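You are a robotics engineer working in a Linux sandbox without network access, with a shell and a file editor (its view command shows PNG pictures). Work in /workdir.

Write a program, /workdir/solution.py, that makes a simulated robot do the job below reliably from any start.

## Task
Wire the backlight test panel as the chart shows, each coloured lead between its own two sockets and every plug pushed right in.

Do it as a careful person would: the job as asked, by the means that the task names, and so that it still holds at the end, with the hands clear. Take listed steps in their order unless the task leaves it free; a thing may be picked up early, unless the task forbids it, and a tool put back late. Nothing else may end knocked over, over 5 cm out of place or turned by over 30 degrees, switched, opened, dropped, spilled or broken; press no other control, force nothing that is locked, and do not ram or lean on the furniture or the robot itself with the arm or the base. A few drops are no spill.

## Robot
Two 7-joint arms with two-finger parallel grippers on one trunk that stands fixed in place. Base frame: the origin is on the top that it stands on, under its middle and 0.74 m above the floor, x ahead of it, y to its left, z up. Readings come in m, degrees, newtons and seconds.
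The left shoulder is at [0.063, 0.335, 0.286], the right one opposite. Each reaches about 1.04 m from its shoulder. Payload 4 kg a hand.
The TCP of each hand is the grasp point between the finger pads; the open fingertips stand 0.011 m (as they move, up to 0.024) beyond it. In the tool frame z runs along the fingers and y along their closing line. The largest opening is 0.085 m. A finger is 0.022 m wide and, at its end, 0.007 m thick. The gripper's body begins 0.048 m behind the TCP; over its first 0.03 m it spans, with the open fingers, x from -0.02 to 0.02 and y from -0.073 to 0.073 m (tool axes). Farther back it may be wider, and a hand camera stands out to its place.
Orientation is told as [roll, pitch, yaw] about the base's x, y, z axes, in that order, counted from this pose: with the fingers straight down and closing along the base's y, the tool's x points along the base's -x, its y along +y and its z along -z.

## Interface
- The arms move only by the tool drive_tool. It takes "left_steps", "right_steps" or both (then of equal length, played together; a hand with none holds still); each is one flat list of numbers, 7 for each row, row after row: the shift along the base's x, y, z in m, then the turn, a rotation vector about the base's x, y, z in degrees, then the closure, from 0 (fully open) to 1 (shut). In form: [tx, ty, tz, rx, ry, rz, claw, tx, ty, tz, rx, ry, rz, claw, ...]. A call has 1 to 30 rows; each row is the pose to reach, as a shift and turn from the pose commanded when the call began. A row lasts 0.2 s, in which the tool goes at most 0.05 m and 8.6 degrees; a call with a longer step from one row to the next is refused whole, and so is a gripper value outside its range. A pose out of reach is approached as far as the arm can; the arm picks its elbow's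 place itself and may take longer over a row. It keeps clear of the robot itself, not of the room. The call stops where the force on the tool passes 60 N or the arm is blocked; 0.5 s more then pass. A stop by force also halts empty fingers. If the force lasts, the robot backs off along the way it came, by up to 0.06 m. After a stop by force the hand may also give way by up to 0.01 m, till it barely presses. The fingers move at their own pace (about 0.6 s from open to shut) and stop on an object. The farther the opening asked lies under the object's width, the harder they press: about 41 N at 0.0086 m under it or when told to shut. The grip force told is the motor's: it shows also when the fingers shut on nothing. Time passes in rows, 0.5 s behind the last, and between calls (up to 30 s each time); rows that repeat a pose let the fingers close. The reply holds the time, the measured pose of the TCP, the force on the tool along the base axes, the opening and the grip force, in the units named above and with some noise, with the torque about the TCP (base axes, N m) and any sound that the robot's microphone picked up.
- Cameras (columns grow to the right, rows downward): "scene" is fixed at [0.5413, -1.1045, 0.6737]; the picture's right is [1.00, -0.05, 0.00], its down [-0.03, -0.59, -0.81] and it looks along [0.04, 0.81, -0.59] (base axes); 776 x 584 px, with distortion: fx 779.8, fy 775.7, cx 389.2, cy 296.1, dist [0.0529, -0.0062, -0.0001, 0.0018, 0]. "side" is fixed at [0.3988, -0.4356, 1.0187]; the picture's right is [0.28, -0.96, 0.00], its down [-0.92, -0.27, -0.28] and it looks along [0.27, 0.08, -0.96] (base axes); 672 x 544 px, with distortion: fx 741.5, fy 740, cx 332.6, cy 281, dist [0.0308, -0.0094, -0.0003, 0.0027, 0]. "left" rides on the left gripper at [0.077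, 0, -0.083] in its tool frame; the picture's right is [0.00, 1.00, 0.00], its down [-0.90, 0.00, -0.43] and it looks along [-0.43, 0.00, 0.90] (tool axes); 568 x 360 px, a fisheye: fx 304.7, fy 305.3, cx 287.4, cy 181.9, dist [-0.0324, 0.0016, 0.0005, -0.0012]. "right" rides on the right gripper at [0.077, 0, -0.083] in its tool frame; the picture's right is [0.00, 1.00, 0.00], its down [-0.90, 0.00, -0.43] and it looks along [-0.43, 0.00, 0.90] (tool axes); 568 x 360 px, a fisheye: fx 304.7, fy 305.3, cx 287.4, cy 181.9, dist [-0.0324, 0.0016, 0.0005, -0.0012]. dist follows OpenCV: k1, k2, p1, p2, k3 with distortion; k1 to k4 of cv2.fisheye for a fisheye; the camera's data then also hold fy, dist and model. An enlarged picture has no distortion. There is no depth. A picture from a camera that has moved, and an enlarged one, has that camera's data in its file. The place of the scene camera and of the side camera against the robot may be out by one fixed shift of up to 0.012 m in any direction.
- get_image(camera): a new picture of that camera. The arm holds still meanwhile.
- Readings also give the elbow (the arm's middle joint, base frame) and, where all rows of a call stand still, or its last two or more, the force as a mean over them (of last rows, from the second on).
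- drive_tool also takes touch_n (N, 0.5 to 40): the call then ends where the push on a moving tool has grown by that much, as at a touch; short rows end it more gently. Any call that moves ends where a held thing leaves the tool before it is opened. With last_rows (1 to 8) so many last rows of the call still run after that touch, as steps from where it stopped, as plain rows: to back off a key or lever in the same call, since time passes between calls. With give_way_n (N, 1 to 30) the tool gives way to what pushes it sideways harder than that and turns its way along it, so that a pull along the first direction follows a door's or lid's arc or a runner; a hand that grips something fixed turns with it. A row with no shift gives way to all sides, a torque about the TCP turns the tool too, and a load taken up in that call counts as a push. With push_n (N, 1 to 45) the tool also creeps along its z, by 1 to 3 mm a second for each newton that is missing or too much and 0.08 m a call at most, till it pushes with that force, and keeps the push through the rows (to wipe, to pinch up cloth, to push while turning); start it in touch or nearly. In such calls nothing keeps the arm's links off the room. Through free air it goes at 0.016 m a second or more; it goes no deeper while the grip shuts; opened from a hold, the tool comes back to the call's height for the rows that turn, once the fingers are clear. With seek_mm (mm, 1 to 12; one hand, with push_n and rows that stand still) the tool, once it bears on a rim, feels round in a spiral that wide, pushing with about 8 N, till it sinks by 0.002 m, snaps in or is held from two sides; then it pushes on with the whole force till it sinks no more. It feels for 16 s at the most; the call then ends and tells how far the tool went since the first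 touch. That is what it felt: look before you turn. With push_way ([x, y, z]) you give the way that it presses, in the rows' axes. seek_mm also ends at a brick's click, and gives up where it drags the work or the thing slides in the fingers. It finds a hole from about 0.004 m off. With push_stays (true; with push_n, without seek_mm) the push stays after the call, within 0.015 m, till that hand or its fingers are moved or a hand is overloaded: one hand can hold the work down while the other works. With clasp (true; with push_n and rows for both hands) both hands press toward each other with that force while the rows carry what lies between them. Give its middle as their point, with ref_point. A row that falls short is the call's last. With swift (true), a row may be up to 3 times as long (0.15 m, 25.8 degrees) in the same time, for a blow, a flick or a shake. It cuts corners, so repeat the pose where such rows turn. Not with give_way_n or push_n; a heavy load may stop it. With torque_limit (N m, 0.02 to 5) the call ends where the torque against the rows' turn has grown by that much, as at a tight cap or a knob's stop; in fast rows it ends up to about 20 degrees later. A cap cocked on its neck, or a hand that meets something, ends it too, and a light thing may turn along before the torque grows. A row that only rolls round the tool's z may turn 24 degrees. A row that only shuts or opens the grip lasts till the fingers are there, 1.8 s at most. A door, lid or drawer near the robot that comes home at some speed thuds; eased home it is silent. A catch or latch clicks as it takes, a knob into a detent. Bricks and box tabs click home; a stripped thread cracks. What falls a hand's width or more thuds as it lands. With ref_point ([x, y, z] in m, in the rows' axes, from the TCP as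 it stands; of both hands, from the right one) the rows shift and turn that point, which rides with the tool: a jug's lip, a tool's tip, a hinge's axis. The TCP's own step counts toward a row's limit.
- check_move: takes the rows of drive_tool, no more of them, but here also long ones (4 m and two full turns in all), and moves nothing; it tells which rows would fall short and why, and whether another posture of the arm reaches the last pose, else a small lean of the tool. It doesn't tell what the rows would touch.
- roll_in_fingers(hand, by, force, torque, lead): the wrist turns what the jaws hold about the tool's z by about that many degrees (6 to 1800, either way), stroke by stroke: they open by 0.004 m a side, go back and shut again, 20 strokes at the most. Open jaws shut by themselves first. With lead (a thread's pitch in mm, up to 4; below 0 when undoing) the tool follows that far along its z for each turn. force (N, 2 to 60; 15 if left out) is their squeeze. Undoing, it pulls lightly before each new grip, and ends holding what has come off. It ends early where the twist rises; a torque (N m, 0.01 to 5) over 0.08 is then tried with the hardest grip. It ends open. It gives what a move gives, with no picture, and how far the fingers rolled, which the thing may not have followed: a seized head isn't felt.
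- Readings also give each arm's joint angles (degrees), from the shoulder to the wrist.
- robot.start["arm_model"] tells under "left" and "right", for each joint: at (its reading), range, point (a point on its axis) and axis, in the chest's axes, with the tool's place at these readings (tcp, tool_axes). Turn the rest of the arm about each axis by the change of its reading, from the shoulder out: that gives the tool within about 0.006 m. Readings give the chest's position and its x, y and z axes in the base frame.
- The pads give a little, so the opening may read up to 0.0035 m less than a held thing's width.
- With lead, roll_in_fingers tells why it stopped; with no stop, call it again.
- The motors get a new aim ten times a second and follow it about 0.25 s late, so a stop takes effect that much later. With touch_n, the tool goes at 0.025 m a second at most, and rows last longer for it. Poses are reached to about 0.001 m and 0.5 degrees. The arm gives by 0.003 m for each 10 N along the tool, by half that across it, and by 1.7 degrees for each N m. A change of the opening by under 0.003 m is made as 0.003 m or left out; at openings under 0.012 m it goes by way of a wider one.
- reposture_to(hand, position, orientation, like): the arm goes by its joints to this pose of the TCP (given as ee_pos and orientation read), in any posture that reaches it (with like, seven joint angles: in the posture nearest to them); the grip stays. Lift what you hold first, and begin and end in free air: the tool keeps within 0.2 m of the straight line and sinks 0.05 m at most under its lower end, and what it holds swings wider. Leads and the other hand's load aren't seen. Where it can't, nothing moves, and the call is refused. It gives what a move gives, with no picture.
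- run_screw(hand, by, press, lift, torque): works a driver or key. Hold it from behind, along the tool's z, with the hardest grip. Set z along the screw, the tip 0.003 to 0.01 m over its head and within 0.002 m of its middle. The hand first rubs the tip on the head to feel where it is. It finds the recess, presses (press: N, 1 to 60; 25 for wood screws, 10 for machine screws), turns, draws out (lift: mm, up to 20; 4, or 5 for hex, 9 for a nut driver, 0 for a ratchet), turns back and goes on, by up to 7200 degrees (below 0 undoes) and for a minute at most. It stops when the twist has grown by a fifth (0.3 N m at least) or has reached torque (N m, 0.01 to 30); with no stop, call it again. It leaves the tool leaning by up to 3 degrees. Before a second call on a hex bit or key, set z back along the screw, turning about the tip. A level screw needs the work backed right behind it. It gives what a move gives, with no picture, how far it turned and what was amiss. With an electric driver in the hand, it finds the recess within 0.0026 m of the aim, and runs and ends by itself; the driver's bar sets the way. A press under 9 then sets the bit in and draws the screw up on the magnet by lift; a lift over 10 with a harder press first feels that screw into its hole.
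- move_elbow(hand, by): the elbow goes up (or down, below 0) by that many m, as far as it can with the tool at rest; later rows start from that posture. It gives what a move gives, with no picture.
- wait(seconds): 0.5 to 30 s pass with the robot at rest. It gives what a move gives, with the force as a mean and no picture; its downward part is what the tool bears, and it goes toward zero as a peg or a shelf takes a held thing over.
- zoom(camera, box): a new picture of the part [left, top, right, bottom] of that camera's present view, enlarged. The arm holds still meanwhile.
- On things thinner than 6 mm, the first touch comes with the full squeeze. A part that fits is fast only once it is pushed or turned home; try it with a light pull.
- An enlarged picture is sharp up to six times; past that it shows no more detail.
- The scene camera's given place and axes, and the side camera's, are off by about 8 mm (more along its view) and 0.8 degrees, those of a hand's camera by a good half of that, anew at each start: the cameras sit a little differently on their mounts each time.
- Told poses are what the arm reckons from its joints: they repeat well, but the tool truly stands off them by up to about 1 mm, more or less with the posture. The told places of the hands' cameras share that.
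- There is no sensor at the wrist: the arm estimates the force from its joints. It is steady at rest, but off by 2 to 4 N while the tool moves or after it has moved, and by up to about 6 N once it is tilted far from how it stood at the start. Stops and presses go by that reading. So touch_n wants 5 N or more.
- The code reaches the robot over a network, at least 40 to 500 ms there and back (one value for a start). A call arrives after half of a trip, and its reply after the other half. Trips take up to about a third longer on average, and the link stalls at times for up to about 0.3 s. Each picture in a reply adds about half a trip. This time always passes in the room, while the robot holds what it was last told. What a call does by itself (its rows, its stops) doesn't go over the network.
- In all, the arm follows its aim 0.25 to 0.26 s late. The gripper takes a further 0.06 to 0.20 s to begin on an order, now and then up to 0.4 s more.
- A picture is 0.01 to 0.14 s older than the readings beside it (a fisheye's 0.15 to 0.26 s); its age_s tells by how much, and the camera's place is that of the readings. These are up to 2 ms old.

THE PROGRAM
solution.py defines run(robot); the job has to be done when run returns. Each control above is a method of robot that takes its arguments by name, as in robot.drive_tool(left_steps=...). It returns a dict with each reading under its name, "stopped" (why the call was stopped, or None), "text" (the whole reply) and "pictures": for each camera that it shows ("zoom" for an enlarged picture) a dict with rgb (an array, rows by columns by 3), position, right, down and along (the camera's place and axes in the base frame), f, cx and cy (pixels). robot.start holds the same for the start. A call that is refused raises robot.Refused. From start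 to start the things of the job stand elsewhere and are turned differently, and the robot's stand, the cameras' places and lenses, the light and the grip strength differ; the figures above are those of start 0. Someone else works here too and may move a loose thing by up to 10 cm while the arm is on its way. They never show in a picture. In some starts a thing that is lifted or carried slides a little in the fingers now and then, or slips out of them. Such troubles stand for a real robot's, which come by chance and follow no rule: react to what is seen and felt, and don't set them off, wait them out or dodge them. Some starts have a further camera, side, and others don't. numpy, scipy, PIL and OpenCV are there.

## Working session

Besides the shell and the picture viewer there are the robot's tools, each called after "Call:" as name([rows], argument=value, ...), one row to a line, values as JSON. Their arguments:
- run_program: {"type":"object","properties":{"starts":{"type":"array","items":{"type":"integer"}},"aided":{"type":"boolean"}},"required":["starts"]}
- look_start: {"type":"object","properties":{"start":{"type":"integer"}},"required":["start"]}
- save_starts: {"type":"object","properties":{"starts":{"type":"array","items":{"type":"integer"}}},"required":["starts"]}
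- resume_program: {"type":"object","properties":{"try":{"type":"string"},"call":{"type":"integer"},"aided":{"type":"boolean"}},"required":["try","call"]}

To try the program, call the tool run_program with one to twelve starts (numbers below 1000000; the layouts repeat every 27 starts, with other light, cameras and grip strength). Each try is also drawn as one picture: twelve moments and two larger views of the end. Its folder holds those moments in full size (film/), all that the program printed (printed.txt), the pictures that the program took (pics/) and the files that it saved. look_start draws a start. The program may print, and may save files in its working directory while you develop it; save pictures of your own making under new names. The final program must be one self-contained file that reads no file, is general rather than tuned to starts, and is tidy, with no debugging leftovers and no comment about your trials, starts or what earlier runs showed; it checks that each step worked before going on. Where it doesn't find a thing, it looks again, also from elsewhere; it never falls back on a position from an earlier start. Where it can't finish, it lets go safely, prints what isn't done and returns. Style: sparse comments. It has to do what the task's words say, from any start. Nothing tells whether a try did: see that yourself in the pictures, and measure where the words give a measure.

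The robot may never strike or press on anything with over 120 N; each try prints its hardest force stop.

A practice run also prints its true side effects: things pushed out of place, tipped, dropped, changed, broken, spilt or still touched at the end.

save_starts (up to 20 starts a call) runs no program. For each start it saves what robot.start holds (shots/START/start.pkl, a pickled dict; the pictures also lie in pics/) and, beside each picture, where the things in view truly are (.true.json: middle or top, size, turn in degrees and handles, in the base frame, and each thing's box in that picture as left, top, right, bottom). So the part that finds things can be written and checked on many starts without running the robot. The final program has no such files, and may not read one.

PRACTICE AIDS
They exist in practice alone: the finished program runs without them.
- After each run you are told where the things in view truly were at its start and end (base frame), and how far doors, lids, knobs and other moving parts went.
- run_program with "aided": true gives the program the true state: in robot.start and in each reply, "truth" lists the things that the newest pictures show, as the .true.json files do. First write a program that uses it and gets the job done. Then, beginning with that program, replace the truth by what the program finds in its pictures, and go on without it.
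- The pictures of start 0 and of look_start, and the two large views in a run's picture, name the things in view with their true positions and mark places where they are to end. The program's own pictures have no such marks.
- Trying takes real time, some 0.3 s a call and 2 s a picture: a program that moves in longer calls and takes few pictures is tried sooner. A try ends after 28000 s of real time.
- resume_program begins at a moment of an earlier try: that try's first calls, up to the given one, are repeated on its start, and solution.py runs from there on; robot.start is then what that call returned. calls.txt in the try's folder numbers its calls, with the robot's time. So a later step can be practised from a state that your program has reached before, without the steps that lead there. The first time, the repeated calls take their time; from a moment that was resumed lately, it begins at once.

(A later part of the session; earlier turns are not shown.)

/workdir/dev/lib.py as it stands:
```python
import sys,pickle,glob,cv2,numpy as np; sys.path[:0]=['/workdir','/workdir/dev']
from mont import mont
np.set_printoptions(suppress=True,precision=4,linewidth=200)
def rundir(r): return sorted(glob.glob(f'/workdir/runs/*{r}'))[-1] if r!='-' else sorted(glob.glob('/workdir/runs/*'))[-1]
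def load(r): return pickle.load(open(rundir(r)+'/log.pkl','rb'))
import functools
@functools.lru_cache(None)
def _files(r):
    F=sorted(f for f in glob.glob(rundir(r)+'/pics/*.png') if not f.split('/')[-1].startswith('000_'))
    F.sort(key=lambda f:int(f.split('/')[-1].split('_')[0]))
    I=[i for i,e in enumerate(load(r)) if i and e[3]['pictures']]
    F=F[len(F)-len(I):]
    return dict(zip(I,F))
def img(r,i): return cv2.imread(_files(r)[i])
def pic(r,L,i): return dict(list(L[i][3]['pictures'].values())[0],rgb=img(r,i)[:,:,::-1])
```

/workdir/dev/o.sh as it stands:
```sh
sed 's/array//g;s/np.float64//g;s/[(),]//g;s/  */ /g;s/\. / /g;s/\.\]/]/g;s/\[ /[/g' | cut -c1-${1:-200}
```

```bash
cd /workdir && sed -n 480,930p src.py
```

```text
def standing_plug(view, colour, socket, facing):
    """The pose of the plug that stands in a socket, or None."""
    guesses = [Pose(socket + above * UP, axes(-UP, turn(UP, twist) @ facing))
               for above in (0, 0.005, 0.011) for twist in (0, -30, 30)]
    plug, share = best_fit([view], colour, guesses, (0.1, 0.05, 5, 0.5, 0.2, 15),
                           clear_of_collar if colour == "red" else None)
    return plug if share > 0.6 and plug.p[2] - socket[2] < PIN - 0.002 else None


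def crossing(views, pixels):
    """The point nearest to the rays through the pixels, and how far it misses them."""
    rays = [view.ray(pixel) for view, pixel in zip(views, pixels)]
    across = [np.eye(3) - np.outer(ray, ray) for ray in rays]
    point = np.linalg.solve(sum(across), sum(a @ view.pose.p for a, view in zip(across, views)))
    return point, np.linalg.norm(across[0] @ (point - views[0].pose.p))


def locate_plug(views, colour, near):
    """The full pose of the plug that two views show nearest to a place, or None."""
    found = []
    parts = [list(thick_parts(view, colour, near, 0.0045)) for view in views]
    for first, second in itertools.product(*parts):
        middle, miss = crossing(views, [first.mean(0), second.mean(0)])
        if miss > 0.005 or not -0.02 < middle[2] < 0.12:
            continue
        guesses = []
        for ends in (second, second[::-1]):
            a, b = (crossing(views, pair)[0] for pair in zip(first, ends))
            guesses += [plug_along(middle, way) @ Pose(R=turn(UP, roll))
                        for way in (b - a, a - b) for roll in (-20, 20)]
        plug, share = best_fit(views, colour, guesses, (6, 6, 6, 20, 20, 30))
        if share > 0.62:
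            found.append(plug)
    return min(found, key=lambda plug: np.linalg.norm(middle_of(plug) - near), default=None)


def clutter_near(views, colour, plug):
    """Points round a plug that may be taken up by cords or other plugs."""
    middle = middle_of(plug)
    low = np.maximum(middle - (0.036, 0.036, 0.015), (-np.inf, -np.inf, 0.001))
    points = lattice(low, middle + (0.036, 0.036, 0.02), 0.0015)
    points = points.reshape(len(points), -1, 3)
    seen = {name: np.array([view.sample(points, view.mask(name)) > 0 for view in views])
            for name in HUES}
    taken = seen[colour].all(0) & (np.linalg.norm(plug.local(points)[..., :2], axis=-1) > 0.013)
    for name in set(HUES) - {colour}:
        taken |= seen[name].any(0) & (seen[name] | seen[colour]).all(0)
    return points[taken]


# ---------------------------------------------------------------- arms

class Arm:
    """One arm. Rows count from the pose last commanded, so that pose is kept as the aim."""

    def __init__(self, robot, hand):
        self.robot, self.hand, self.reply = robot, hand, robot.start
        self.aim = self.measured()
        self.closure = 0.0
        self.heard = ""
        chest = Pose(robot.start["chest position"], np.transpose(robot.start["chest axes"]))
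        self.shoulder = chest(robot.start["arm_model"][hand]["point"][1])

    def reading(self, name):
        return np.array(self.reply[f"{self.hand}_{name}"])

    def measured(self):
        turned = Rotation.from_euler("xyz", self.reading("orientation"), degrees=True)
        return Pose(self.reading("ee_pos"), turned.as_matrix() @ FINGERS_DOWN)

    def stretch(self, pose):
        return np.linalg.norm(pose(-UP * WRIST_BACK) - self.shoulder)

    def spans(self, pose):
        return WRIST_REACH[0] < self.stretch(pose) < WRIST_REACH[1]

    def rows(self, poses):
        flat, last = [], np.zeros(3)
        for pose in poses:
            turned = Rotation.from_matrix(pose.R @ self.aim.R.T).as_rotvec(degrees=True)
            if np.linalg.norm(turned - last) > 180:
                turned -= 360 * unit(turned + 1e-9)
            flat += [*(pose.p - self.aim.p), *turned, self.closure]
            last = turned
        return {f"{self.hand}_steps": [float(value) for value in flat]}

    def play(self, poses, **options):
        """Runs the poses as rows; tells whether all of them ran."""
        for first in range(0, len(poses), 18):
            part = poses[first:first + 18]
            if not self.note(self.robot.drive_tool(**self.rows(part), **options), part[-1]):
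                return False
        return True

    def note(self, reply, goal):
        self.reply = reply
        self.heard += str(reply.get("heard", ""))
        arrived = not reply["stopped"] and "out of reach" not in reply["text"]
        self.aim = goal if arrived else self.measured()
        return arrived

    def route(self, goals):
        """For each leg, whether to roll the long way round; None if the arm can't get there."""
        legs = list(zip([self.aim] + goals, goals))
        turning = [np.trace(a.R.T @ b.R) < 2.95 for a, b in legs]
        choices = itertools.product(*[(False, True) if turns else (False,) for turns in turning])
        for ways in sorted(choices, key=lambda ways: ways[::-1]):
            poses = [pose for leg, way in zip(legs, ways) for pose in steps(*leg, 0.5, 35, way)]
            try:
                if "would fall short" not in self.robot.check_move(**self.rows(poses))["text"]:
                    return ways
            except self.robot.Refused:
                pass
        return None

    def line(self, goal, step=0.03, long_way=False, **options):
        return self.play(steps(self.aim, goal, step, 7.5, long_way) + [goal], **options)

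    def move(self, goal, step=0.04, then=(), **options):
        """Goes to the goal through free air, in a posture from which the later poses are reached."""
        for _ in range(3):
            ways = self.route([goal, *then])
            if ways is None:
                break
            if self.line(goal, step, ways[0], **options):
                return
            if self.reply["stopped"]:
                raise Setback(f"a move ended early: {self.reply['stopped']}")
        raise OutOfReach("the arm does not reach there")

    def set_opening(self, opening):
        """The fingers go to this opening with the next move."""
        self.closure = 1 - opening / FULL_OPENING

    def grip(self, opening):
        self.set_opening(opening)
        self.play([self.aim] * 3)

    def holds_plug(self):
        return self.closure == 1 and 0.009 < self.reading("opening") < 0.0185


# ---------------------------------------------------------------- the job

class Job:
    def __init__(self, robot):
        self.robot = robot
        self.arm, self.helper = Arm(robot, "right"), Arm(robot, "left")
        self.lens = View(robot.start["pictures"]["right"])
        self.mount = self.arm.aim.inverse() @ self.lens.told
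        self.mount_error, self.white = np.zeros(6), np.ones(3)
        self.panel = self.place = self.wiring = self.cords = self.held = None
        self.seated, self.doubtful, self.confirmed = set(), set(), set()
        self.failures, self.redone, self.untangled = [], [], set()
        self.freeing = self.setbacks = 0

    def socket(self, index, above=0.0, before=0.0):
        return self.panel((SOCKET_X[index], -before, PANEL_TOP + above))

    def open_sockets(self, colour=None):
        return [k for k in range(8)
                if k not in self.seated and (colour is None or self.wiring[k] == colour)]

    # ---- looking

    def viewpoint(self, eye, target, spin=0):
        """The tool's pose that puts its camera at the eye, as steep as the field of view allows."""
        down = turn(UP, spin) @ -self.panel.y

        def camera(along):
            return Pose(eye, axes(along, np.cross(down, along)))

        straight = camera(target - eye)
        steep = straight.R.T @ (0.2 * down - UP)
        aside = np.clip(steep / steep[2], (-0.3, 0, 1), (0.3, 0.3, 1))
        return camera(straight.R @ aside) @ self.mount.inverse()

    def zoom(self, target, half):
        local = (self.arm.aim @ self.mount).nudged(self.mount_error).local(target)
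        pixels = self.lens.image_of(local + half * np.array([X, -X, Y, -Y]))
        corners = np.clip([pixels.min(0), pixels.max(0)], 0, self.lens.rgb.shape[1::-1])
        reply = self.robot.zoom(camera="right", box=[int(round(v)) for v in corners.ravel()])
        return View(reply["pictures"]["zoom"], self.mount_error, self.white)

    def whole_view(self):
        picture = self.robot.get_image(camera="right")["pictures"]["right"]
        return View(picture, self.mount_error, self.white)

    def look(self, eye, target, half, spin=0):
        self.arm.move(self.viewpoint(eye, target, spin))
        return self.zoom(target, half)

    def panel_candidates(self):
        def ranked(pictures):
            found = [find_panel(View(picture)) for picture in pictures.values()]
            return [pose for score, pose in sorted(found, key=lambda f: -f[0]) if score > 0.68]

        yield from ranked(self.robot.start["pictures"])
        for bearing in (0, 35, -35):
            place = self.arm.shoulder * (1, 1, 0) + turn(UP, bearing) @ (0.5, 0, 0.42)
            self.arm.move(Pose(place, turn(UP, bearing + 60) @ FINGERS_DOWN))
            for camera in ("right", "scene"):
                yield from ranked(self.robot.get_image(camera=camera)["pictures"])

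    def measure_panel(self):
        for self.panel in self.panel_candidates():
            try:
                return self.calibrate_camera()
            except Setback as setback:
                print(f"Looking again: {setback}.")
        raise Setback("the panel was not found")

    def calibrate_camera(self):
        """Looks at the sockets from all round, then from where the hand will be when it plugs."""
        def settle():
            if len(sightings) < 10:
                raise Setback("too few sockets were seen")
            error, panel, misfit = calibrate(self.panel, sightings)
            print("  calib", len(sightings), 1000 * error, panel.p, heading(panel), misfit)  # DEV
            if misfit > 1.0:
                raise Setback("the views of the sockets disagree")
            self.mount_error, self.panel = error, panel

        sightings, views = [], []
        shifts = lattice((-0.02, -0.02, 0), (0.02, 0.02, 0), 0.02).reshape(-1, 3)
        for eye, x, spin in (((0.0, -0.18, 0.33), 0.1, -170), ((-0.05, -0.24, 0.24), -0.1, -160),
                             ((0.17, -0.1, 0.29), 0.1, -90), ((-0.12, -0.08, 0.28), -0.1, -20),
                             ((-0.1, -0.1, 0.3), 0.0, 50)):
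            views.append(self.look(self.panel(eye), self.panel((x, 0, PANEL_TOP)), 0.115, spin))
            if len(views) == 1:
                self.panel = find_panel(self.whole_view())[1]
            sightings += max((socket_sightings(views[-1:], self.panel @ Pose(shift), 0.016)
                              for shift in shifts), key=len)
        settle()
        table = self.panel(lattice((-0.18, -0.08, 0), (-0.02, -0.045, 0), 0.002)[:, :, 0])
        grey = np.median(views[1].sample(table), axis=(0, 1))
        self.white = grey / grey[1]
        for module in (1, 2):
            target = self.panel((MODULE_X[module], 0, PANEL_TOP))
            self.arm.move(self.upright(USUAL_HOLD, target + 0.04 * UP), 0.03)
            close = socket_sightings([self.zoom(target, 0.04)], self.panel, 0.008)
            if not close:
                raise Setback("the panel has moved")
            sightings += 3 * close
        settle()

    def study_chart(self):
        readings = []
        for x, before in ((0, 0.1), (0.04, 0.13), (-0.08, 0.12), (0.12, 0.12), (0, 0.17)):
            target = self.panel((x, 0.2, 0.15))
            wiring = read_chart(self.look(self.panel((x, -before, 0.42)), target, 0.27), target)
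            if wiring and wiring in readings:
                self.wiring = wiring
                return
            readings.append(wiring)
        raise Setback("the chart could not be read")

    def overlook(self, x=0.0, y=-0.11):
        return self.viewpoint(self.panel((x, y, 0.45)), self.panel((x, y - 0.1, 0)))

    def survey(self, x=0.0, y=-0.11):
        """Looks over the table, and brings the places of the panel and the cords up to date."""
        self.arm.set_opening(FULL_OPENING)
        self.arm.move(self.overlook(x, y))
        views = [self.zoom(self.panel((x + side, y + 0.01, 0)), 0.2) for side in (-0.17, 0.17)]
        panel = fit_panel(self.panel, socket_sightings(views, self.panel, 0.005, self.seated))
        self.panel = panel or self.find_panel_again()
        self.cords = {colour: self.pieces(views, colour) for colour in HUES}
        return views

    def find_panel_again(self):
        self.arm.move(self.overlook(0, -0.01))
        _, rough = find_panel(self.whole_view())
        if np.linalg.norm(rough.p - self.panel.p) < 0.15:
            views = [self.zoom(rough((x, 0, PANEL_TOP)), 0.12) for x in (-0.1, 0.1)]
            panel = fit_panel(rough, socket_sightings(views, rough, 0.008, self.seated))
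            if panel:
                return panel
        raise Setback("the panel's sockets are not in sight")

    def loose_plugs(self, views, colour):
        """The likeliest places of a lead's loose plugs, each with a doubt of 0 or more."""
        eye = views[0].pose.p
        known = [self.socket(k, BODY / 2) for k in self.seated if self.wiring[k] == colour]
        if colour == "red":
            known += list(self.panel(RED_MARKS))
        found = []
        for plug, share in spot_plugs(views, colour, self.panel((0, -0.13, 0))):
            x, y, _ = self.panel.local(middle_of(plug))
            sight = unit(middle_of(plug) - eye)
            doubt = 20 * max(0, 0.65 - share)
            doubt += 1.5 * sum(np.linalg.norm(middle_of(plug) - p) < 0.02 for p in self.failures)
            doubt += 6 * any(np.linalg.norm(np.cross(p - eye, sight)) < 0.011 for p in known)
            if abs(x) < 0.45 and y < 0.14 and share > 0.25:
                found.append((plug, doubt))
        return sorted(found, key=lambda plug: plug[1])[:len(self.open_sockets(colour))]

    def pieces(self, views, colour):
        """The separate stretches in which a lead shows on the table, as points of the panel's frame."""
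        area = lattice((-0.36, -0.32, 0.003), (0.33, 0.06, 0.003), 0.001)[:, :, 0]
        seen = sum(view.sample(self.panel(area), view.mask(colour)) for view in views) > 0
        labels, count = ndimage.label(seen & (gap_to_box(area, BOARD) > -0.003), np.ones((3, 3)))
        stretches = [area[labels == label] for label in range(1, count + 1)]
        return [points for points in stretches if len(points) > 60]

    def look_closely(self, colour, rough):
        """The plug's full pose and the clutter beside it, from two views across its length."""
        target = middle_of(rough)
        across = unit(np.cross(rough.z, UP))
        eyes = [target + 0.29 * unit(UP + lean * turn(UP, bearing) @ X)
                for lean in (0.15, 0.45, 0.7) for bearing in range(0, 360, 20)]
        eyes = [eye for eye in eyes if self.panel.local(eye)[1] < 0.03
                and self.arm.spans(self.viewpoint(eye, target))]
        if len(eyes) < 2:
            raise Setback(f"a {colour} plug is out of reach")
        views = []
        for side in (across, -across, -1.6 * self.panel.y, 0 * across):
            wanted = target + 0.26 * UP + 0.11 * side
            eye = min(eyes, key=lambda eye: np.linalg.norm(eye - wanted) + sum(
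                2 * max(0, 0.16 - np.linalg.norm(eye - view.pose.p)) for view in views))
            views.append(self.look(eye, target + 0.015 * UP, 0.065))
            for earlier in views[:-1]:
                plug = locate_plug([earlier, views[-1]], colour, target)
                if plug is not None and not any(
                        np.linalg.norm(plug.p - self.socket(k)) < 0.008 for k in self.seated):
                    return plug, clutter_near(views, colour, plug)
        raise Setback(f"a {colour} plug is not where it was seen")

    # ---- planning

    def pinned(self, colour):
        """Whether the lead's cord runs under a corner of the panel's board."""
        ends = [piece[gap_to_box(piece, BOARD) < 0.011] for piece in self.cords[colour]]
        ends = [abs(end[:, 0]).max() for end in ends if len(end)]
        return len(ends) > 1 and max(ends) > FRONT_FOOT[0] - 0.02 and not self.seated

    def choose(self, views):
        """The next plug and its socket: of a begun lead, else of one on top and near the panel."""
        leads = []
        for colour in HUES:
            found, sockets = self.loose_plugs(views, colour), self.open_sockets(colour)
            pair = [plug for plug, doubt in found if doubt < 3]
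            options = [(doubt + self.awkwardness(plug, k, pair), doubt, plug, k)
                       for (plug, doubt), k in itertools.product(found, sockets)]
            if options:
                _, doubt, plug, k = min(options, key=lambda option: option[0])
                covered = len(self.cords[colour]) - 1 if len(sockets) == 2 else -3
                away = -sum(self.panel.local(middle_of(end))[1] for end in pair)
                leads.append((doubt + covered + 2 * away + 2 * (len(sockets) - len(pair)), plug, k))
        if not leads:
            raise Setback("no loose plug is in sight")
        return min(leads, key=lambda lead: lead[0])[1:]

    def awkwardness(self, plug, index, pair):
        """Low where the lead's other plug will be left lying well."""
        here = self.panel.local(middle_of(plug))[:2]
        socket = np.array([SOCKET_X[index], 0])
        cost = 0.5 * np.linalg.norm(here - socket)
        for other in pair:
            if other is not plug:
                there = self.panel.local(middle_of(other))[:2]
                span = np.linalg.norm(there - socket)
                left_at = socket + (there - socket) * min(1, LEAD_SPAN / span)
                room = gap_to_box(np.append(left_at, BODY_HALF), BOARD)
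                mate = next(k for k in self.open_sockets(self.wiring[index]) if k != index)
                crossed = (there[0] - here[0]) * (mate - index) < 0
                cost += 0.4 * crossed + 15 * max(0, 0.05 - room) + 2 * max(0, 0.17 - span)
        return cost

    def room_for(self, points):
        """The least distance from the points to the panel, its plugs and the chart's place."""
        plugs = [((SOCKET_X[k] - half, -half, 0), (SOCKET_X[k] + half, half, top))
                 for k in self.seated for half, top in ((0.011, 0.074), (0.006, 0.088))]
        local = self.panel.local(points)
        return min(gap_to_box(local, box).min() for box in [BOARD, MODULES, FITTINGS, BEHIND] + plugs)

    def grips(self, plug, clutter):
        """Ways to grip a loose plug, as (tool pose, opening), the best first."""
        level = Pose(plug.p, axes(plug.z, UP - 0.01 * self.panel.y))
        hands = {opening: hand_points(opening) for opening in (0.028, 0.021, 0.017)}
        options = []
        for roll, slant in itertools.product(range(-180, 180, 10), (68, 76, 60, 52, 83)):
            rolled = level @ Pose(R=turn(UP, roll))
            askew = np.arccos(min(1, max(abs(rolled.x @ plug.x), abs(rolled.x @ plug.y))))
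            width = 2 * BODY_HALF + 0.0055 * np.sin(askew)
            for depth, opening in itertools.product((0.0045, 0.003, 0.0012, -0.0005), hands):
                tool = rolled @ grip_pose(slant, depth)
                if tool.z[2] > -0.25 or opening < width + 0.003 or not self.arm.spans(tool):
                    continue
                points = tool(hands[opening])
                if points[:, 2].min() < 0.0008:
                    continue
                room = self.room_for(points)
                sweep = ((-0.012, -opening / 2 - 0.008, 0), (0.012, opening / 2 + 0.008, FINGER_TIP))
                near = tool.local(clutter)
                caught = np.sum((gap_to_box(near, sweep) < 0) & (abs(near[:, 1]) > width / 2))
                cost = (abs(slant - 68) / 16 + 2 * askew + abs(tool.y[2]) + 300 * (0.0045 - depth)
                        + 50 * (0.028 - opening) + 200 * max(0, 0.006 - room) + 0.3 * caught ** 0.5)
                if room > 0.0008:
                    options.append((cost, tool, opening))
        return [option[1:] for option in sorted(options, key=lambda option: option[0])]

    def upright(self, held, place):
        """The tool's pose that stands the held plug's body on the place, the hand to the front."""
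        return Pose(place, axes(-UP, -self.panel.y)) @ Pose(held.p, axes(held.z, -UP)).inverse()

    def free_spots(self, colour, anchor, span):
        """Tool poses that lay the held plug on the open table, its cord toward the anchor."""
        others = [piece[::20] for name in set(HUES) - {colour} for piece in self.cords[name]]
        others = self.panel(np.vstack(others + [(0, 0, 0)]))
        options = []
        for place in self.panel(lattice((-0.22, -0.2, 0.01), (0.22, -0.1, 0.01), 0.02).reshape(-1, 3)):
            way = (place - anchor) * (1, 1, 0)
            if np.linalg.norm(way) < 0.05:
                continue
            tool = plug_along(place, way) @ squared(self.held).inverse()
            tool = tool.shifted(max(0, 0.003 - tool(hand_points(0.026))[:, 2].min()) * UP)
            if self.arm.spans(tool) and self.room_for(tool(hand_points(0.026))) > 0.005:
                crowded = max(0, 0.04 - np.linalg.norm(others - place, axis=1).min())
                cost = 2 * crowded + 3 * max(0, abs(np.linalg.norm(way) - span) - 0.03)
                options.append((cost + 0.1 * np.linalg.norm(tool.p - self.arm.aim.p), tool))
        return [tool for _, tool in sorted(options, key=lambda option: option[0])]

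    # ---- handling

    def grasp(self, colour, plug, clutter, later):
        """Grips the plug, in a posture from which the arm reaches the poses later(tool, held)."""
        tried = []
        for tool, opening in self.grips(plug, clutter):
            if len(tried) > 8 or any(np.trace(tool.R.T @ other.R) > 2.985 for other in tried):
                continue
            tried.append(tool)
            held = tool.inverse() @ plug
            self.arm.set_opening(opening)
            with suppress(OutOfReach):
                self.arm.move(raised(tool, 0.11), then=[tool, *later(tool, held)])
                break
        else:
            raise OutOfReach(f"there is no room to grip a {colour} plug")
        self.arm.line(raised(tool, 0.03))
        view = self.zoom(middle_of(plug), 0.035)
        again, share = fit_plug([view], colour, plug, (1, 1, 1, 3, 3, 5))
        moved = middle_of(again) - middle_of(plug)
        print("  pre", share, (1000 * moved).round(1), opening)  # DEV
        if share < 0.5 or np.linalg.norm(moved) > 0.004:
            raise Setback(f"a {colour} plug has moved")
        self.arm.line(tool.shifted((moved @ tool.y) * tool.y * (1, 1, 0)), 0.008)
        self.arm.grip(0)
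        if not self.arm.holds_plug():
            raise Setback(f"the fingers missed a {colour} plug")
        self.held = held
```

```bash
cd /workdir && sed -n 930,1400p src.py; cat dev/mk.sh; cat dev/r.sh
```

```text
        self.held = held

    def pick(self, colour, plug, clutter, index):
        self.grasp(colour, plug, clutter, lambda tool, held: [
            raised(tool, 0.11), self.upright(held, self.socket(index, 0.06, 0.05)),
            self.upright(held, self.socket(index))])
        high = raised(self.arm.aim, 0.11)
        if not self.arm.line(high, 0.015, touch_n=7) or not self.arm.holds_plug():
            raise Setback(f"a {colour} plug did not come up freely")
        behind = self.panel.local(high.p)[1] + 0.06
        if behind > 0.01:
            self.arm.line(high.shifted(-behind * self.panel.y), 0.02)

    def put_down(self, colour, anchor):
        clear = self.panel.local(self.arm.aim.p)
        self.arm.line(Pose(self.panel((clear[0], min(clear[1], -0.07), max(clear[2], 0.12))),
                           self.arm.aim.R), 0.015, touch_n=8)
        for tool in self.free_spots(colour, anchor, 0.2)[:5]:
            with suppress(OutOfReach):
                self.arm.move(raised(tool, 0.1), 0.025, then=[tool])
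                self.arm.line(raised(tool, 0.03), 0.02)
                self.arm.line(tool, 0.005, touch_n=6)
                break
        self.let_go()

    def lay_out(self, colour, outward=0.0):
        """Lifts the lead by the held plug till it hangs free, and lays it along the open table."""
        middle = np.mean([SOCKET_X[k] for k in range(8) if self.wiring[k] == colour])
        landing = self.panel((0.5 * middle - 0.15, -0.13, 0))
        if not self.arm.line(raised(self.arm.aim, 0.1), 0.01, touch_n=8):
            raise Setback(f"the {colour} lead is caught")
        spots = [tool for tool in self.free_spots(colour, landing, 0.3)
                 if (tool.p - landing) @ self.panel.x > 0.1]
        for tool in spots[:8]:
            high = Pose(landing + 0.1 * (tool.p - landing) + 0.38 * UP, tool.R)
            far = high.shifted(outward * (0.15 * UP - self.panel.y))
            with suppress(OutOfReach):
                self.arm.move(far, 0.01, then=[high, tool], touch_n=10)
                for pose in (high, raised(tool, 0.2), raised(tool, 0.03)):
                    self.arm.line(pose, 0.012)
                self.arm.line(tool, 0.005, touch_n=6)
                return self.let_go()
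        raise Setback(f"there is no room for the {colour} lead")

    def let_go(self):
        """Opens the fingers and draws the hand back and up."""
        self.arm.grip(max(0.022, self.arm.reading("opening")))
        self.arm.line(self.arm.aim.shifted(-0.05 * self.arm.aim.z), 0.012)
        self.arm.line(self.arm.aim.shifted(0.08 * UP - 0.03 * self.arm.aim.z))

    def draw_out(self, colour, views, stroke):
        """Draws a cord that runs under the board to the front, by the plug beside the board."""
        found = [plug for plug, doubt in self.loose_plugs(views, colour) if doubt < 3]
        if not found:
            raise Setback(f"no {colour} plug is in sight")
        rough = max(found, key=lambda plug: abs(self.panel.local(plug.p)[0]))
        plug, clutter = self.look_closely(colour, rough)
        boot = plug(-UP * (BODY + BOOT)) * (1, 1, 0)
        end = np.sign(self.panel.local(boot)[0])
        foot, way = self.panel(FRONT_FOOT * (end, 1, 1)), self.panel.R @ unit((0.35 * end, -1, 0))
        taut = min(np.linalg.norm(boot - foot), 0.18 - stroke)
        bend = np.degrees(np.arctan2(np.cross(plug.z, way)[2], plug.z @ way))

        def drawn(tool, share):
            return [Pose(foot + length * way + 0.014 * UP, turn(UP, share * bend)) @ tool.shifted(-boot)
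                    for length in (taut, taut + stroke)]

        def is_free(path):
            sweep = [pose(hand_points(0.02)) for pose in steps(self.arm.aim, path[0], 0.02, 10)]
            return (all(self.arm.spans(pose.shifted(-0.05 * pose.z)) for pose in path)
                    and self.room_for(np.vstack(sweep)) > 0.003 and self.arm.route(path) == (False, False))

        self.grasp(colour, plug, clutter, lambda tool, _: drawn(tool, 0))
        paths = [drawn(self.arm.aim, share) for share in (1, 0.75, 0.5, 0.25, 0)]
        self.arm.line(self.arm.aim.shifted(0.008 * UP), 0.004)
        for pose in next(filter(is_free, paths), paths[-1]):
            print("  turn", round(bend), round(heading(pose) - heading(self.arm.aim)))  # DEV
            self.arm.line(pose, 0.004, touch_n=20)
        print("  draw", self.panel.R.T @ self.arm.reading("contact_force"), self.arm.reply["stopped"])  # DEV
        self.arm.line(self.arm.measured().shifted(-0.004 * way - 0.008 * UP), 0.004)
        self.let_go()

    def reach_end(self, arm, end, place):
        """Sets one finger's pad beside an end of the panel; gives the tool in the panel's frame."""
        tools = []
        for lean, splay, roll in ((62, 5, 17), (50, 8, 18), (45, 20, 5), (20, 45, 0)):
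            R = turn(X, lean) @ turn(Y, end * splay) @ axes(-UP, Y) @ turn(UP, end * roll)
            corner = R @ (-FINGER_HALF, end * FULL_OPENING / 2, OPEN_FINGER_TIP)
            tools.append(Pose((end * MODULES[1][0], -0.008, 0.026) - corner, R))
        arm.set_opening(FULL_OPENING)
        for tool in sorted(tools, key=lambda tool: arm.stretch(self.panel @ tool)):
            beside = tool.shifted(0.008 * end * X)
            with suppress(OutOfReach):
                arm.move(raised(self.panel @ beside, 0.09), then=[self.panel @ beside, place @ beside])
                arm.line(self.panel @ beside, 0.015)
                return tool
        raise OutOfReach("an end of the panel is out of reach")

    def restore_panel(self):
        """Raises the panel's front between both hands and sets it back in its place."""
        def hold(panel, force, lift=0.0):
            self.move_both({arm: (panel @ tools[arm]).shifted(lift * UP) for arm in ends},
                           clasp=True, push_n=force)
            print("  both", *[((1000 * panel.local(a.measured().p)).round(), (self.panel.R.T @ a.reading("contact_force")).round()) for a in ends], self.arm.reply["stopped"])  # DEV

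        here, there = self.panel, self.place.shifted(0.006 * self.place.y)
        ends, tools = {self.helper: -1, self.arm: 1}, {}
        try:
            for arm, end in ends.items():
                tools[arm] = self.reach_end(arm, end, there)
            for force in (16, 28):
                hold(here, force)
                # The bending arms press unevenly and drag the pads aside; that is eased off.
                for arm, end in ends.items():
                    drag = here.R.T @ arm.reading("contact_force") - end * force * X
                    tools[arm] = tools[arm].shifted(ARM_GIVE * drag)
            hold(here, 28, 0.016)
            hold(there, 28, 0.016)
            hold(there, 22)
            self.panel = self.place
            hold(self.place, 6)
            self.move_both({arm: arm.aim.shifted(0.016 * end * self.place.x) for arm, end in ends.items()})
        finally:
            for arm in tools:
                arm.aim = arm.measured()
                arm.line(raised(arm.aim, 0.1), 0.02)
                arm.aim = arm.measured()
            self.park_helper()

    def move_both(self, goals, **options):
        rows = {}
        for arm, goal in goals.items():
            change = Rotation.from_matrix(goal.R @ arm.aim.R.T).as_rotvec(degrees=True)
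            rows |= arm.rows([Pose(arm.aim.p + t * (goal.p - arm.aim.p), turn(change, t) @ arm.aim.R)
                              for t in np.linspace(0, 1, 17)[1:]])
        reply = self.robot.drive_tool(**rows, **options)
        for arm, goal in goals.items():
            arm.note(reply, goal)

    def free_lead(self, pinned, views):
        """The panel's end comes along when the cord is drawn, and is then lifted back over it."""
        self.freeing += 1
        self.place = self.place or self.panel
        feet = FRONT_FOOT * [(1, 1, 1), (-1, 1, 1)]
        advance = np.max((self.place(feet) - self.panel(feet)) @ self.panel.y)
        print("free", round(advance, 3), pinned)  # DEV
        if pinned and advance < 0.04:
            self.draw_out(pinned[0], views, 0.055 - advance)
        elif advance > 0.018:
            self.restore_panel()
        else:
            self.place = None

    def see_held(self, colour, half):
        """Takes a picture of the held plug, and brings its pose in the tool's frame up to date."""
        if not self.arm.holds_plug():
            raise Setback(f"a {colour} plug slipped out")
        view = self.zoom((self.arm.aim @ self.held)(-UP * 0.004), half)
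        tool = view.told @ self.mount.inverse()
        guess = tool @ squared(self.held)
        rolled = [guess @ Pose(R=turn(UP, roll)) for roll in (-20, 20, 45)]
        slid = [guess.nudged((0, 0, shift, 0, tilt, 0))
                for shift in (-0.006, 0, 0.006) for tilt in (-0.25, 0, 0.25)]
        tight, loose = (1, 1, 1, 2, 6, 5), (3, 1, 3, 3, 12, 20)
        plug, share = fit_plug([view], colour, guess, tight, clear_of_pads)
        for guesses, slack, poor in ((rolled, tight, 0.8), (slid, loose, 0.62)):
            if share < poor:
                other = best_fit([view], colour, guesses, slack, clear_of_pads)
                if other[1] > max(0.82, share + 0.1):
                    plug, share = other
        print("  held", round(share, 2), (1000 * guess.local(plug.p)).round(1), Rotation.from_matrix(guess.R.T @ plug.R).as_rotvec(degrees=True).round(1), self.arm.reading("opening"))  # DEV
        if share < 0.45:
            raise Setback(f"a {colour} plug sits badly in the fingers")
        self.held = tool.inverse() @ plug
        return view

    def insert(self, colour, index):
        self.arm.move(self.upright(self.held, self.socket(index, 0.06, 0.05)), 0.025,
                      then=[self.upright(self.held, self.socket(index))])
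        if not socket_sightings([self.see_held(colour, 0.06)], self.panel, 0.004, self.seated):
            raise Setback("the panel has moved")
        self.seat(colour, index)

    def seat(self, colour, index):
        self.doubtful.add(index)
        self.confirmed.discard(index)
        for attempt in range(3):
            home, in_sight = self.aim_at(colour, index)
            if attempt or index in self.redone or not in_sight:
                self.sweep(home)
                home, _ = self.aim_at(colour, index)
            if self.enter(home):
                self.press_home(home)
                self.seated.add(index)
                return self.let_go()
        raise Setback(f"a {colour} plug did not find its socket")

    def aim_at(self, colour, index):
        """Hovers over the socket; gives the pose that seats the plug, and whether the hole shows."""
        self.arm.line(self.upright(self.held, self.socket(index, PIN + 0.012, -0.003)), 0.012)
        hole = find_socket(self.see_held(colour, 0.03), self.panel, index, 0.005)
        print("  hole", None if hole is None else (1000 * self.panel.R.T @ (hole - self.socket(index))).round(1))  # DEV
        return self.upright(self.held, self.socket(index) if hole is None else hole), hole is not None

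    def sweep(self, home):
        """Brushes cords away from the socket with the pin, so that none is trapped under the plug."""
        middle, hand = home.shifted((PIN + 0.001) * UP), hand_points(2 * BODY_HALF)
        path = steps(self.arm.aim, middle, 0.004, 5)
        for bearing in range(0, 360, 90):
            way = turn(UP, bearing) @ self.panel.y
            stroke = steps(middle, middle.shifted(0.02 * way), 0.004, 5)
            stroke = [middle] + [pose for pose in stroke if self.room_for(pose(hand)) > -0.002]
            path += stroke + stroke[::-1]
        self.arm.play(path)

    def enter(self, home):
        """Sets the pin into the socket, feeling for it if it lands on the rim."""
        def is_in():
            print("  enter", (1000 * self.panel.R.T @ (self.arm.measured().p - home.p)).round(1), self.arm.heard, str(self.arm.reply["stopped"])[30:60])  # DEV
            return self.arm.measured().p[2] - home.p[2] < PIN - 0.005

        self.arm.heard = ""
        self.arm.line(home.shifted((PIN + 0.003) * UP), 0.005)
        self.arm.line(home.shifted(0.005 * UP), 0.002, touch_n=16)
        if not is_in() and self.arm.holds_plug():
            self.arm.line(Pose(self.arm.measured().p + 0.001 * UP, home.R), 0.004)
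            self.arm.play([self.arm.aim] * 2, push_n=12, push_way=[0, 0, -1], seek_mm=4)
            self.arm.aim = self.arm.measured()
        return is_in() and self.arm.holds_plug()

    def press_home(self, home):
        """Pushes harder step by step till the plug snaps home; tells whether it did."""
        start = Pose(self.arm.measured().p, home.R)
        depth, step, force = 0.0, 0.007, 0.0
        while force < 42 and depth < 0.045:
            snapped = "snap" in self.arm.heard
            depth += step
            # The wrist gives under the push; leaning against that keeps the pin from binding.
            lean = turn(self.panel.x, -0.04 * (force + 8))
            ran = self.arm.line(Pose(start.p - depth * UP, lean @ start.R), 0.003)
            force = self.arm.reading("contact_force")[2]
            print("  push", round(1000 * depth), (1000 * self.panel.R.T @ (self.arm.measured().p - home.p)).round(1), (self.panel.R.T @ Rotation.from_matrix(self.arm.measured().R @ home.R.T).as_rotvec(degrees=True)).round(1), (self.panel.R.T @ self.arm.reading("contact_force")).round(), self.arm.heard, self.arm.reply["stopped"] or "")  # DEV
            if not ran or snapped or ("snap" in self.arm.heard and force > 18):
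                break
            step = 0.004
        self.arm.line(Pose(self.arm.measured().p, home.R), 0.008)
        return "snap" in self.arm.heard

    def close_on(self, tool):
        """Comes in from the front and shuts the fingers on a standing plug."""
        self.arm.set_opening(0.022)
        self.arm.move(tool.shifted(0.05 * UP - 0.08 * tool.z), then=[tool])
        self.arm.line(tool.shifted(-0.04 * tool.z))
        self.arm.line(tool, 0.008)
        self.arm.grip(0)
        self.arm.heard = ""

    def push_again(self, plug):
        """Takes a plug that has not snapped in by its boot, and presses on its shoulders."""
        tool = self.upright(USUAL_HOLD, plug.p)
        corner = plug((0, 0, -BODY - 0.002)) + 0.002 * self.panel.y
        tool = tool.shifted(corner - tool((-FINGER_HALF, 0, FINGER_TIP)))
        self.close_on(tool)
        self.press_home(tool.shifted((PANEL_TOP - plug.p[2]) * UP))
        self.let_go()

    def pull_out(self, index, place):
        tool = self.upright(USUAL_HOLD, place)
        self.doubtful.add(index)
        self.close_on(tool)
        self.arm.line(Pose(tool.p + 0.028 * UP, turn(self.panel.x, 1) @ tool.R), 0.003)
        print("  pull", self.arm.reading("contact_force"), self.arm.reading("opening"), self.arm.heard)  # DEV
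        if self.arm.reading("contact_force")[2] < -10 or not self.arm.holds_plug():
            self.arm.line(tool.shifted(0.004 * UP), 0.003)
            self.let_go()
            raise Setback(f"the plug in {SOCKET_NAMES[index]} did not come out")
        self.held = USUAL_HOLD
        self.seated.discard(index)
        self.doubtful.discard(index)

    def plug_in(self, index, views):
        """The pose of the plug that the pictures show in a socket, the middle one of them."""
        found = []
        for view in views:
            collar = find_collar(view, self.panel, index, 0.003)
            socket = self.socket(index) if collar is None else collar
            found.append(standing_plug(view, self.wiring[index], socket, self.panel.y))
        print("  insp", index, [None if p is None else round(1000 * (p.p[2] - PANEL_TOP), 1) for p in found])  # DEV
        found = sorted(filter(None, found), key=lambda plug: plug.p[2])
        return found[(len(found) - 1) // 2] if found else None

    def inspect(self):
        """Looks how the doubtful plugs stand in their sockets, and sees to those that are proud."""
        def is_home(index):
            return standing[index] is not None and standing[index].p[2] - PANEL_TOP < 0.001

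        for module, x in enumerate(MODULE_X):
            standing = {k: None for k in self.doubtful if k // 2 == module}
            views = []
            for eye in ((0.03, -0.18, 0.23), (0.09, -0.16, 0.25), (-0.05, -0.15, 0.27)):
                if all(map(is_home, standing)):
                    break
                with suppress(OutOfReach):
                    views.append(self.look(self.panel(eye + x * X), self.panel((x, 0, 0.06)), 0.05))
                    standing = {k: self.plug_in(k, views) for k in standing}
            for k, plug in standing.items():
                self.doubtful.remove(k)
                if plug is not None:
                    self.seated.add(k)
                    if is_home(k):
                        self.confirmed.add(k)
                    else:
                        self.confirmed.discard(k)
                        if self.redone.count(k) < 4:
                            return self.reseat(k, plug)
                elif any(find_socket(view, self.panel, k, 0.004) is not None for view in views):
                    self.seated.discard(k)

    def reseat(self, index, plug):
        """A plug that has snapped in and still stands proud has a cord under it."""
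        self.redone.append(index)
        self.doubtful.add(index)
        if plug.p[2] - PANEL_TOP > 0.0045 and self.redone.count(index) % 2:
            return self.push_again(plug)
        with self.carrying(self.wiring[index]):
            self.pull_out(index, plug.p)
            self.seat(self.wiring[index], index)

    @contextmanager
    def carrying(self, colour):
        """Lays the plug on the table if a step fails while it is held."""
        try:
            yield
        except Setback:
            if self.arm.holds_plug():
                mates = [self.socket(k) for k in self.seated if self.wiring[k] == colour]
                lying = [self.panel(piece.mean(0)) for piece in self.cords[colour]]
                self.put_down(colour, (mates + lying + [self.panel.p])[0])
            raise

    def plug_next(self, views):
        rough, index = self.choose(views)
        colour = self.wiring[index]
        print(colour, index, self.panel.local(rough.p).round(3), "panel", self.panel.p[:2].round(3), round(heading(self.panel), 1))  # DEV
        covered = len(self.cords[colour]) > 1 and len(self.open_sockets(colour)) == 2
        self.failures.append(middle_of(rough))
        with self.carrying(colour):
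            self.pick(colour, *self.look_closely(colour, rough), index)
            if covered and colour not in self.untangled:
                self.untangled.add(colour)
                self.lay_out(colour)
            else:
                self.insert(colour, index)
        self.failures.pop()
        self.inspect()

    def start_over(self, index):
        """Fetches a plug that can't be had by the other end of its lead."""
        print("start over", index)  # DEV
        with self.carrying(self.wiring[index]):
            self.pull_out(index, self.socket(index))
            self.lay_out(self.wiring[index], outward=0.22)

    def next_step(self, views):
        """Does what the table calls for next; tells whether nothing is left to do."""
        pinned = [colour for colour in HUES if self.pinned(colour)]
        lone = [k for k in self.seated if self.open_sockets(self.wiring[k])]
        if self.doubtful:
            self.inspect()
        elif (pinned or self.place) and self.freeing < 10:
            self.free_lead(pinned, views)
        elif lone and self.setbacks % 3 == 2:
            self.start_over(lone[0])
        elif self.open_sockets():
            self.plug_next(views)
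        else:
            self.doubtful = set(range(8))
            self.inspect()
            return not self.doubtful and not self.open_sockets()
        return False

    def park_helper(self):
        aside = self.helper.shoulder + (0.33, -0.05, 0.1)
        self.helper.move(Pose(aside, turn(UP, 20) @ FINGERS_DOWN))

    def prepare(self):
        self.park_helper()
        self.measure_panel()
        self.study_chart()
        print(self.wiring, self.white)  # DEV

    def wire(self):
        outlooks = ((0.0, -0.11), (-0.1, -0.14), (0.1, -0.14), (0.0, -0.05))
        for _ in range(60):
            try:
                if self.setbacks > 12 or self.next_step(self.survey(*outlooks[self.setbacks % 4])):
                    return
                self.setbacks = 0
            except (Setback, self.robot.Refused) as setback:
                print(f"Trying again: {setback}.")
                self.setbacks += 1
                self.withdraw()

    def withdraw(self):
        if self.arm.closure > 0 and self.arm.aim.p[2] < 0.14:
            self.let_go()

    def report(self):
        done = self.seated & self.confirmed - self.doubtful
        for k, name in enumerate(SOCKET_NAMES):
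            if k not in self.seated:
                print(f"Not done: {name} has no plug.")
            elif k not in done:
                print(f"Not done: the plug in {name} was not seen to be right in.")
        if len(done) == len(SOCKET_NAMES):
            print("All four leads are wired as the chart shows.")


def run(robot):
    job = Job(robot)
    try:
        job.prepare()
        job.wire()
    except (Setback, robot.Refused) as trouble:
        print(f"Giving up: {trouble}.")
        job.withdraw()
    job.report()
cd /workdir; cat src.py $1 dev/tail.py > solution.py; python3 -c "import solution"
python3 /workdir/dev/rep.py $1 | sed 's/Trying again: //; s/All four leads.*/OK/' | sh /workdir/dev/o.sh 400 | tr '\n' ' ' | sed 's/== /\n== /g; s/  */ /g'
```

```bash
cd /workdir && cat dev/tail.py && cat dev/rep.py && ls runs | tail -15 && grep -n "both" runs/030_start53/out.txt
```

```text
import pickle, sys, traceback
_run = run
_jobs = []
_init = Job.__init__
def _new(self, robot): _jobs.append(self); _init(self, robot)
Job.__init__ = _new
def _plain(v):
    if isinstance(v, Pose): return ('#Pose', v.p.tolist(), v.R.tolist())
    if isinstance(v, np.ndarray): return ('#arr', v.tolist())
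    if isinstance(v, np.generic): return v.item()
    if isinstance(v, View): return ('#View', {k: _plain(x) for k, x in v.data.items() if k != 'rgb'}, v.rgb.shape)
    if isinstance(v, (Arm, Job)): return ('#' + type(v).__name__, {k: _plain(x) for k, x in v.__dict__.items() if k not in ('robot', 'reply') and not (isinstance(x, np.ndarray) and x.size > 500)})
    if isinstance(v, (list, tuple)): return type(v)(_plain(x) for x in v)
    if isinstance(v, dict): return {k: _plain(x) for k, x in v.items()}
    if isinstance(v, set): return set(v)
    return v
class _Proxy:
    def __init__(s, r): s.r=r; s.start=r.start; s.Refused=r.Refused; s.log=[('start','',{},r.start)]; s.states=[]
    def __getattr__(s, name):
        def f(**k):
            tag='/'.join(x.name for x in traceback.extract_stack()[:-1] if x.filename.endswith('solution.py') and x.name not in('run','wire','<listcomp>','zoom','play','plug_next'))
            state=_plain(_jobs[0]) if _jobs else None
            r=getattr(s.r,name)(**k); q=dict(r)
            s.states.append(state)
            q['pictures']={c:dict(p,rgb=None) for c,p in r['pictures'].items()}
            s.log.append((name,tag,k,q)); return r
        return f
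def run(robot):
    global print
    p=_Proxy(robot); out=open('out.txt','w'); import builtins
    np.set_printoptions(suppress=True,precision=4,linewidth=200)
    def print(*a): builtins.print(f'[{len(p.log)-1}]',*a,file=out,flush=True)
    try: _run(p)
    except Exception: print(traceback.format_exc()); builtins.print('EXC')
    finally:
        p.log[0]=('start','',{},dict(robot.start,pictures={c:dict(q,rgb=None) for c,q in robot.start['pictures'].items()})); pickle.dump(p.log,open('log.pkl','wb')); pickle.dump(p.states,open('states.pkl','wb'))
# rep.py RUNNO [v]: summary of runs
from lib import *
import re
for d in sorted(glob.glob(f'/workdir/runs/{sys.argv[1]}*'),key=lambda d:int(d.split('start')[-1])):
    T=open(d+'/out.txt').read().split('\n'); print('==',d.split('/')[-1]); line=''
    for j,l in enumerate(T):
        m=re.match(r'\[(\d+)\] (red|blue|green|yellow) (\d)',l)
        if m: line+=f' {m[1]}:{m[2][0]}{m[3]}'
        elif '  push' in l:
            if '  push' not in T[j+1]:
                v=[[float(x) for x in g.split()] for g in re.findall(r'\[([^\]]*)\]',l)[1:4]]
                line+=f"({v[0][2]:.0f}mm,{v[2][2]:.0f}N{'' if 'snap' in l else ' NOSNAP'})"
        elif '  enter' in l: line+='S' if 'sank' in l else ''
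        elif '  held' in l:
            v=[[float(x) for x in g.split()] for g in re.findall(r'\[([^\]]*)\]',l)[1:3]]
            if np.linalg.norm(v[0])>4 or np.linalg.norm(v[1])>10 or float(l.split()[2])<0.8: line+=f'<slid {l.split()[2]} {np.linalg.norm(v[0]):.0f}mm {np.linalg.norm(v[1]):.0f}d>'
        elif 'hole None' in l: line+='<nohole>'
        elif '  insp' in l:
            g=l.split('insp ')[1].replace('np.float64','').replace('(','').replace(')','').replace(' ','')
            if not re.fullmatch(r'\d\[(-\d\.\d|0\.\d)\]',g): line+=' i'+g
        elif any(x in l for x in ('  pre','  hole','  calib',"'red'",'FAILED')) or not l: pass
        else: print(line+'\n  '+l[:170] if line else '  '+l[:170]); line=''
    print(line)
026_start43
026_start44
027_start38
028_start36
029_start37
030_start45
030_start46
030_start47
030_start48
030_start49
030_start50
030_start52
030_start53
030_start63
030_start65
10:[71]   both (array([-170.,  -11.,   64.]), array([-18.,   0.,   5.])) (array([157., -12.,  54.]), array([16.,  8., -6.])) None
11:[72]   both (array([-169.,  -11.,   63.]), array([-31.,   1.,   7.])) (array([157., -14.,  54.]), array([22.,  2., -2.])) None
12:[73]   both (array([-169.,   -8.,   67.]), array([-31.,   3.,  -7.])) (array([156., -13.,  59.]), array([ 23.,   4., -11.])) None
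13:[74]   both (array([-168.,   -7.,   74.]), array([-6.,  1.,  2.])) (array([161., -10.,  66.]), array([-2., -0.,  0.])) stopped in row 16 (left hand): the arm was blocked (hand on something outside); the commanded pose is now the measured one
14:[75]   both (array([-168.,   -7.,   72.]), array([-25.,   4.,   7.])) (array([158., -12.,  59.]), array([18., -3.,  8.])) None
15:[76]   both (array([-170.,   -9.,   72.]), array([-4.,  4., -2.])) (array([159.,  -5.,  53.]), array([10.,  5.,  5.])) None
```

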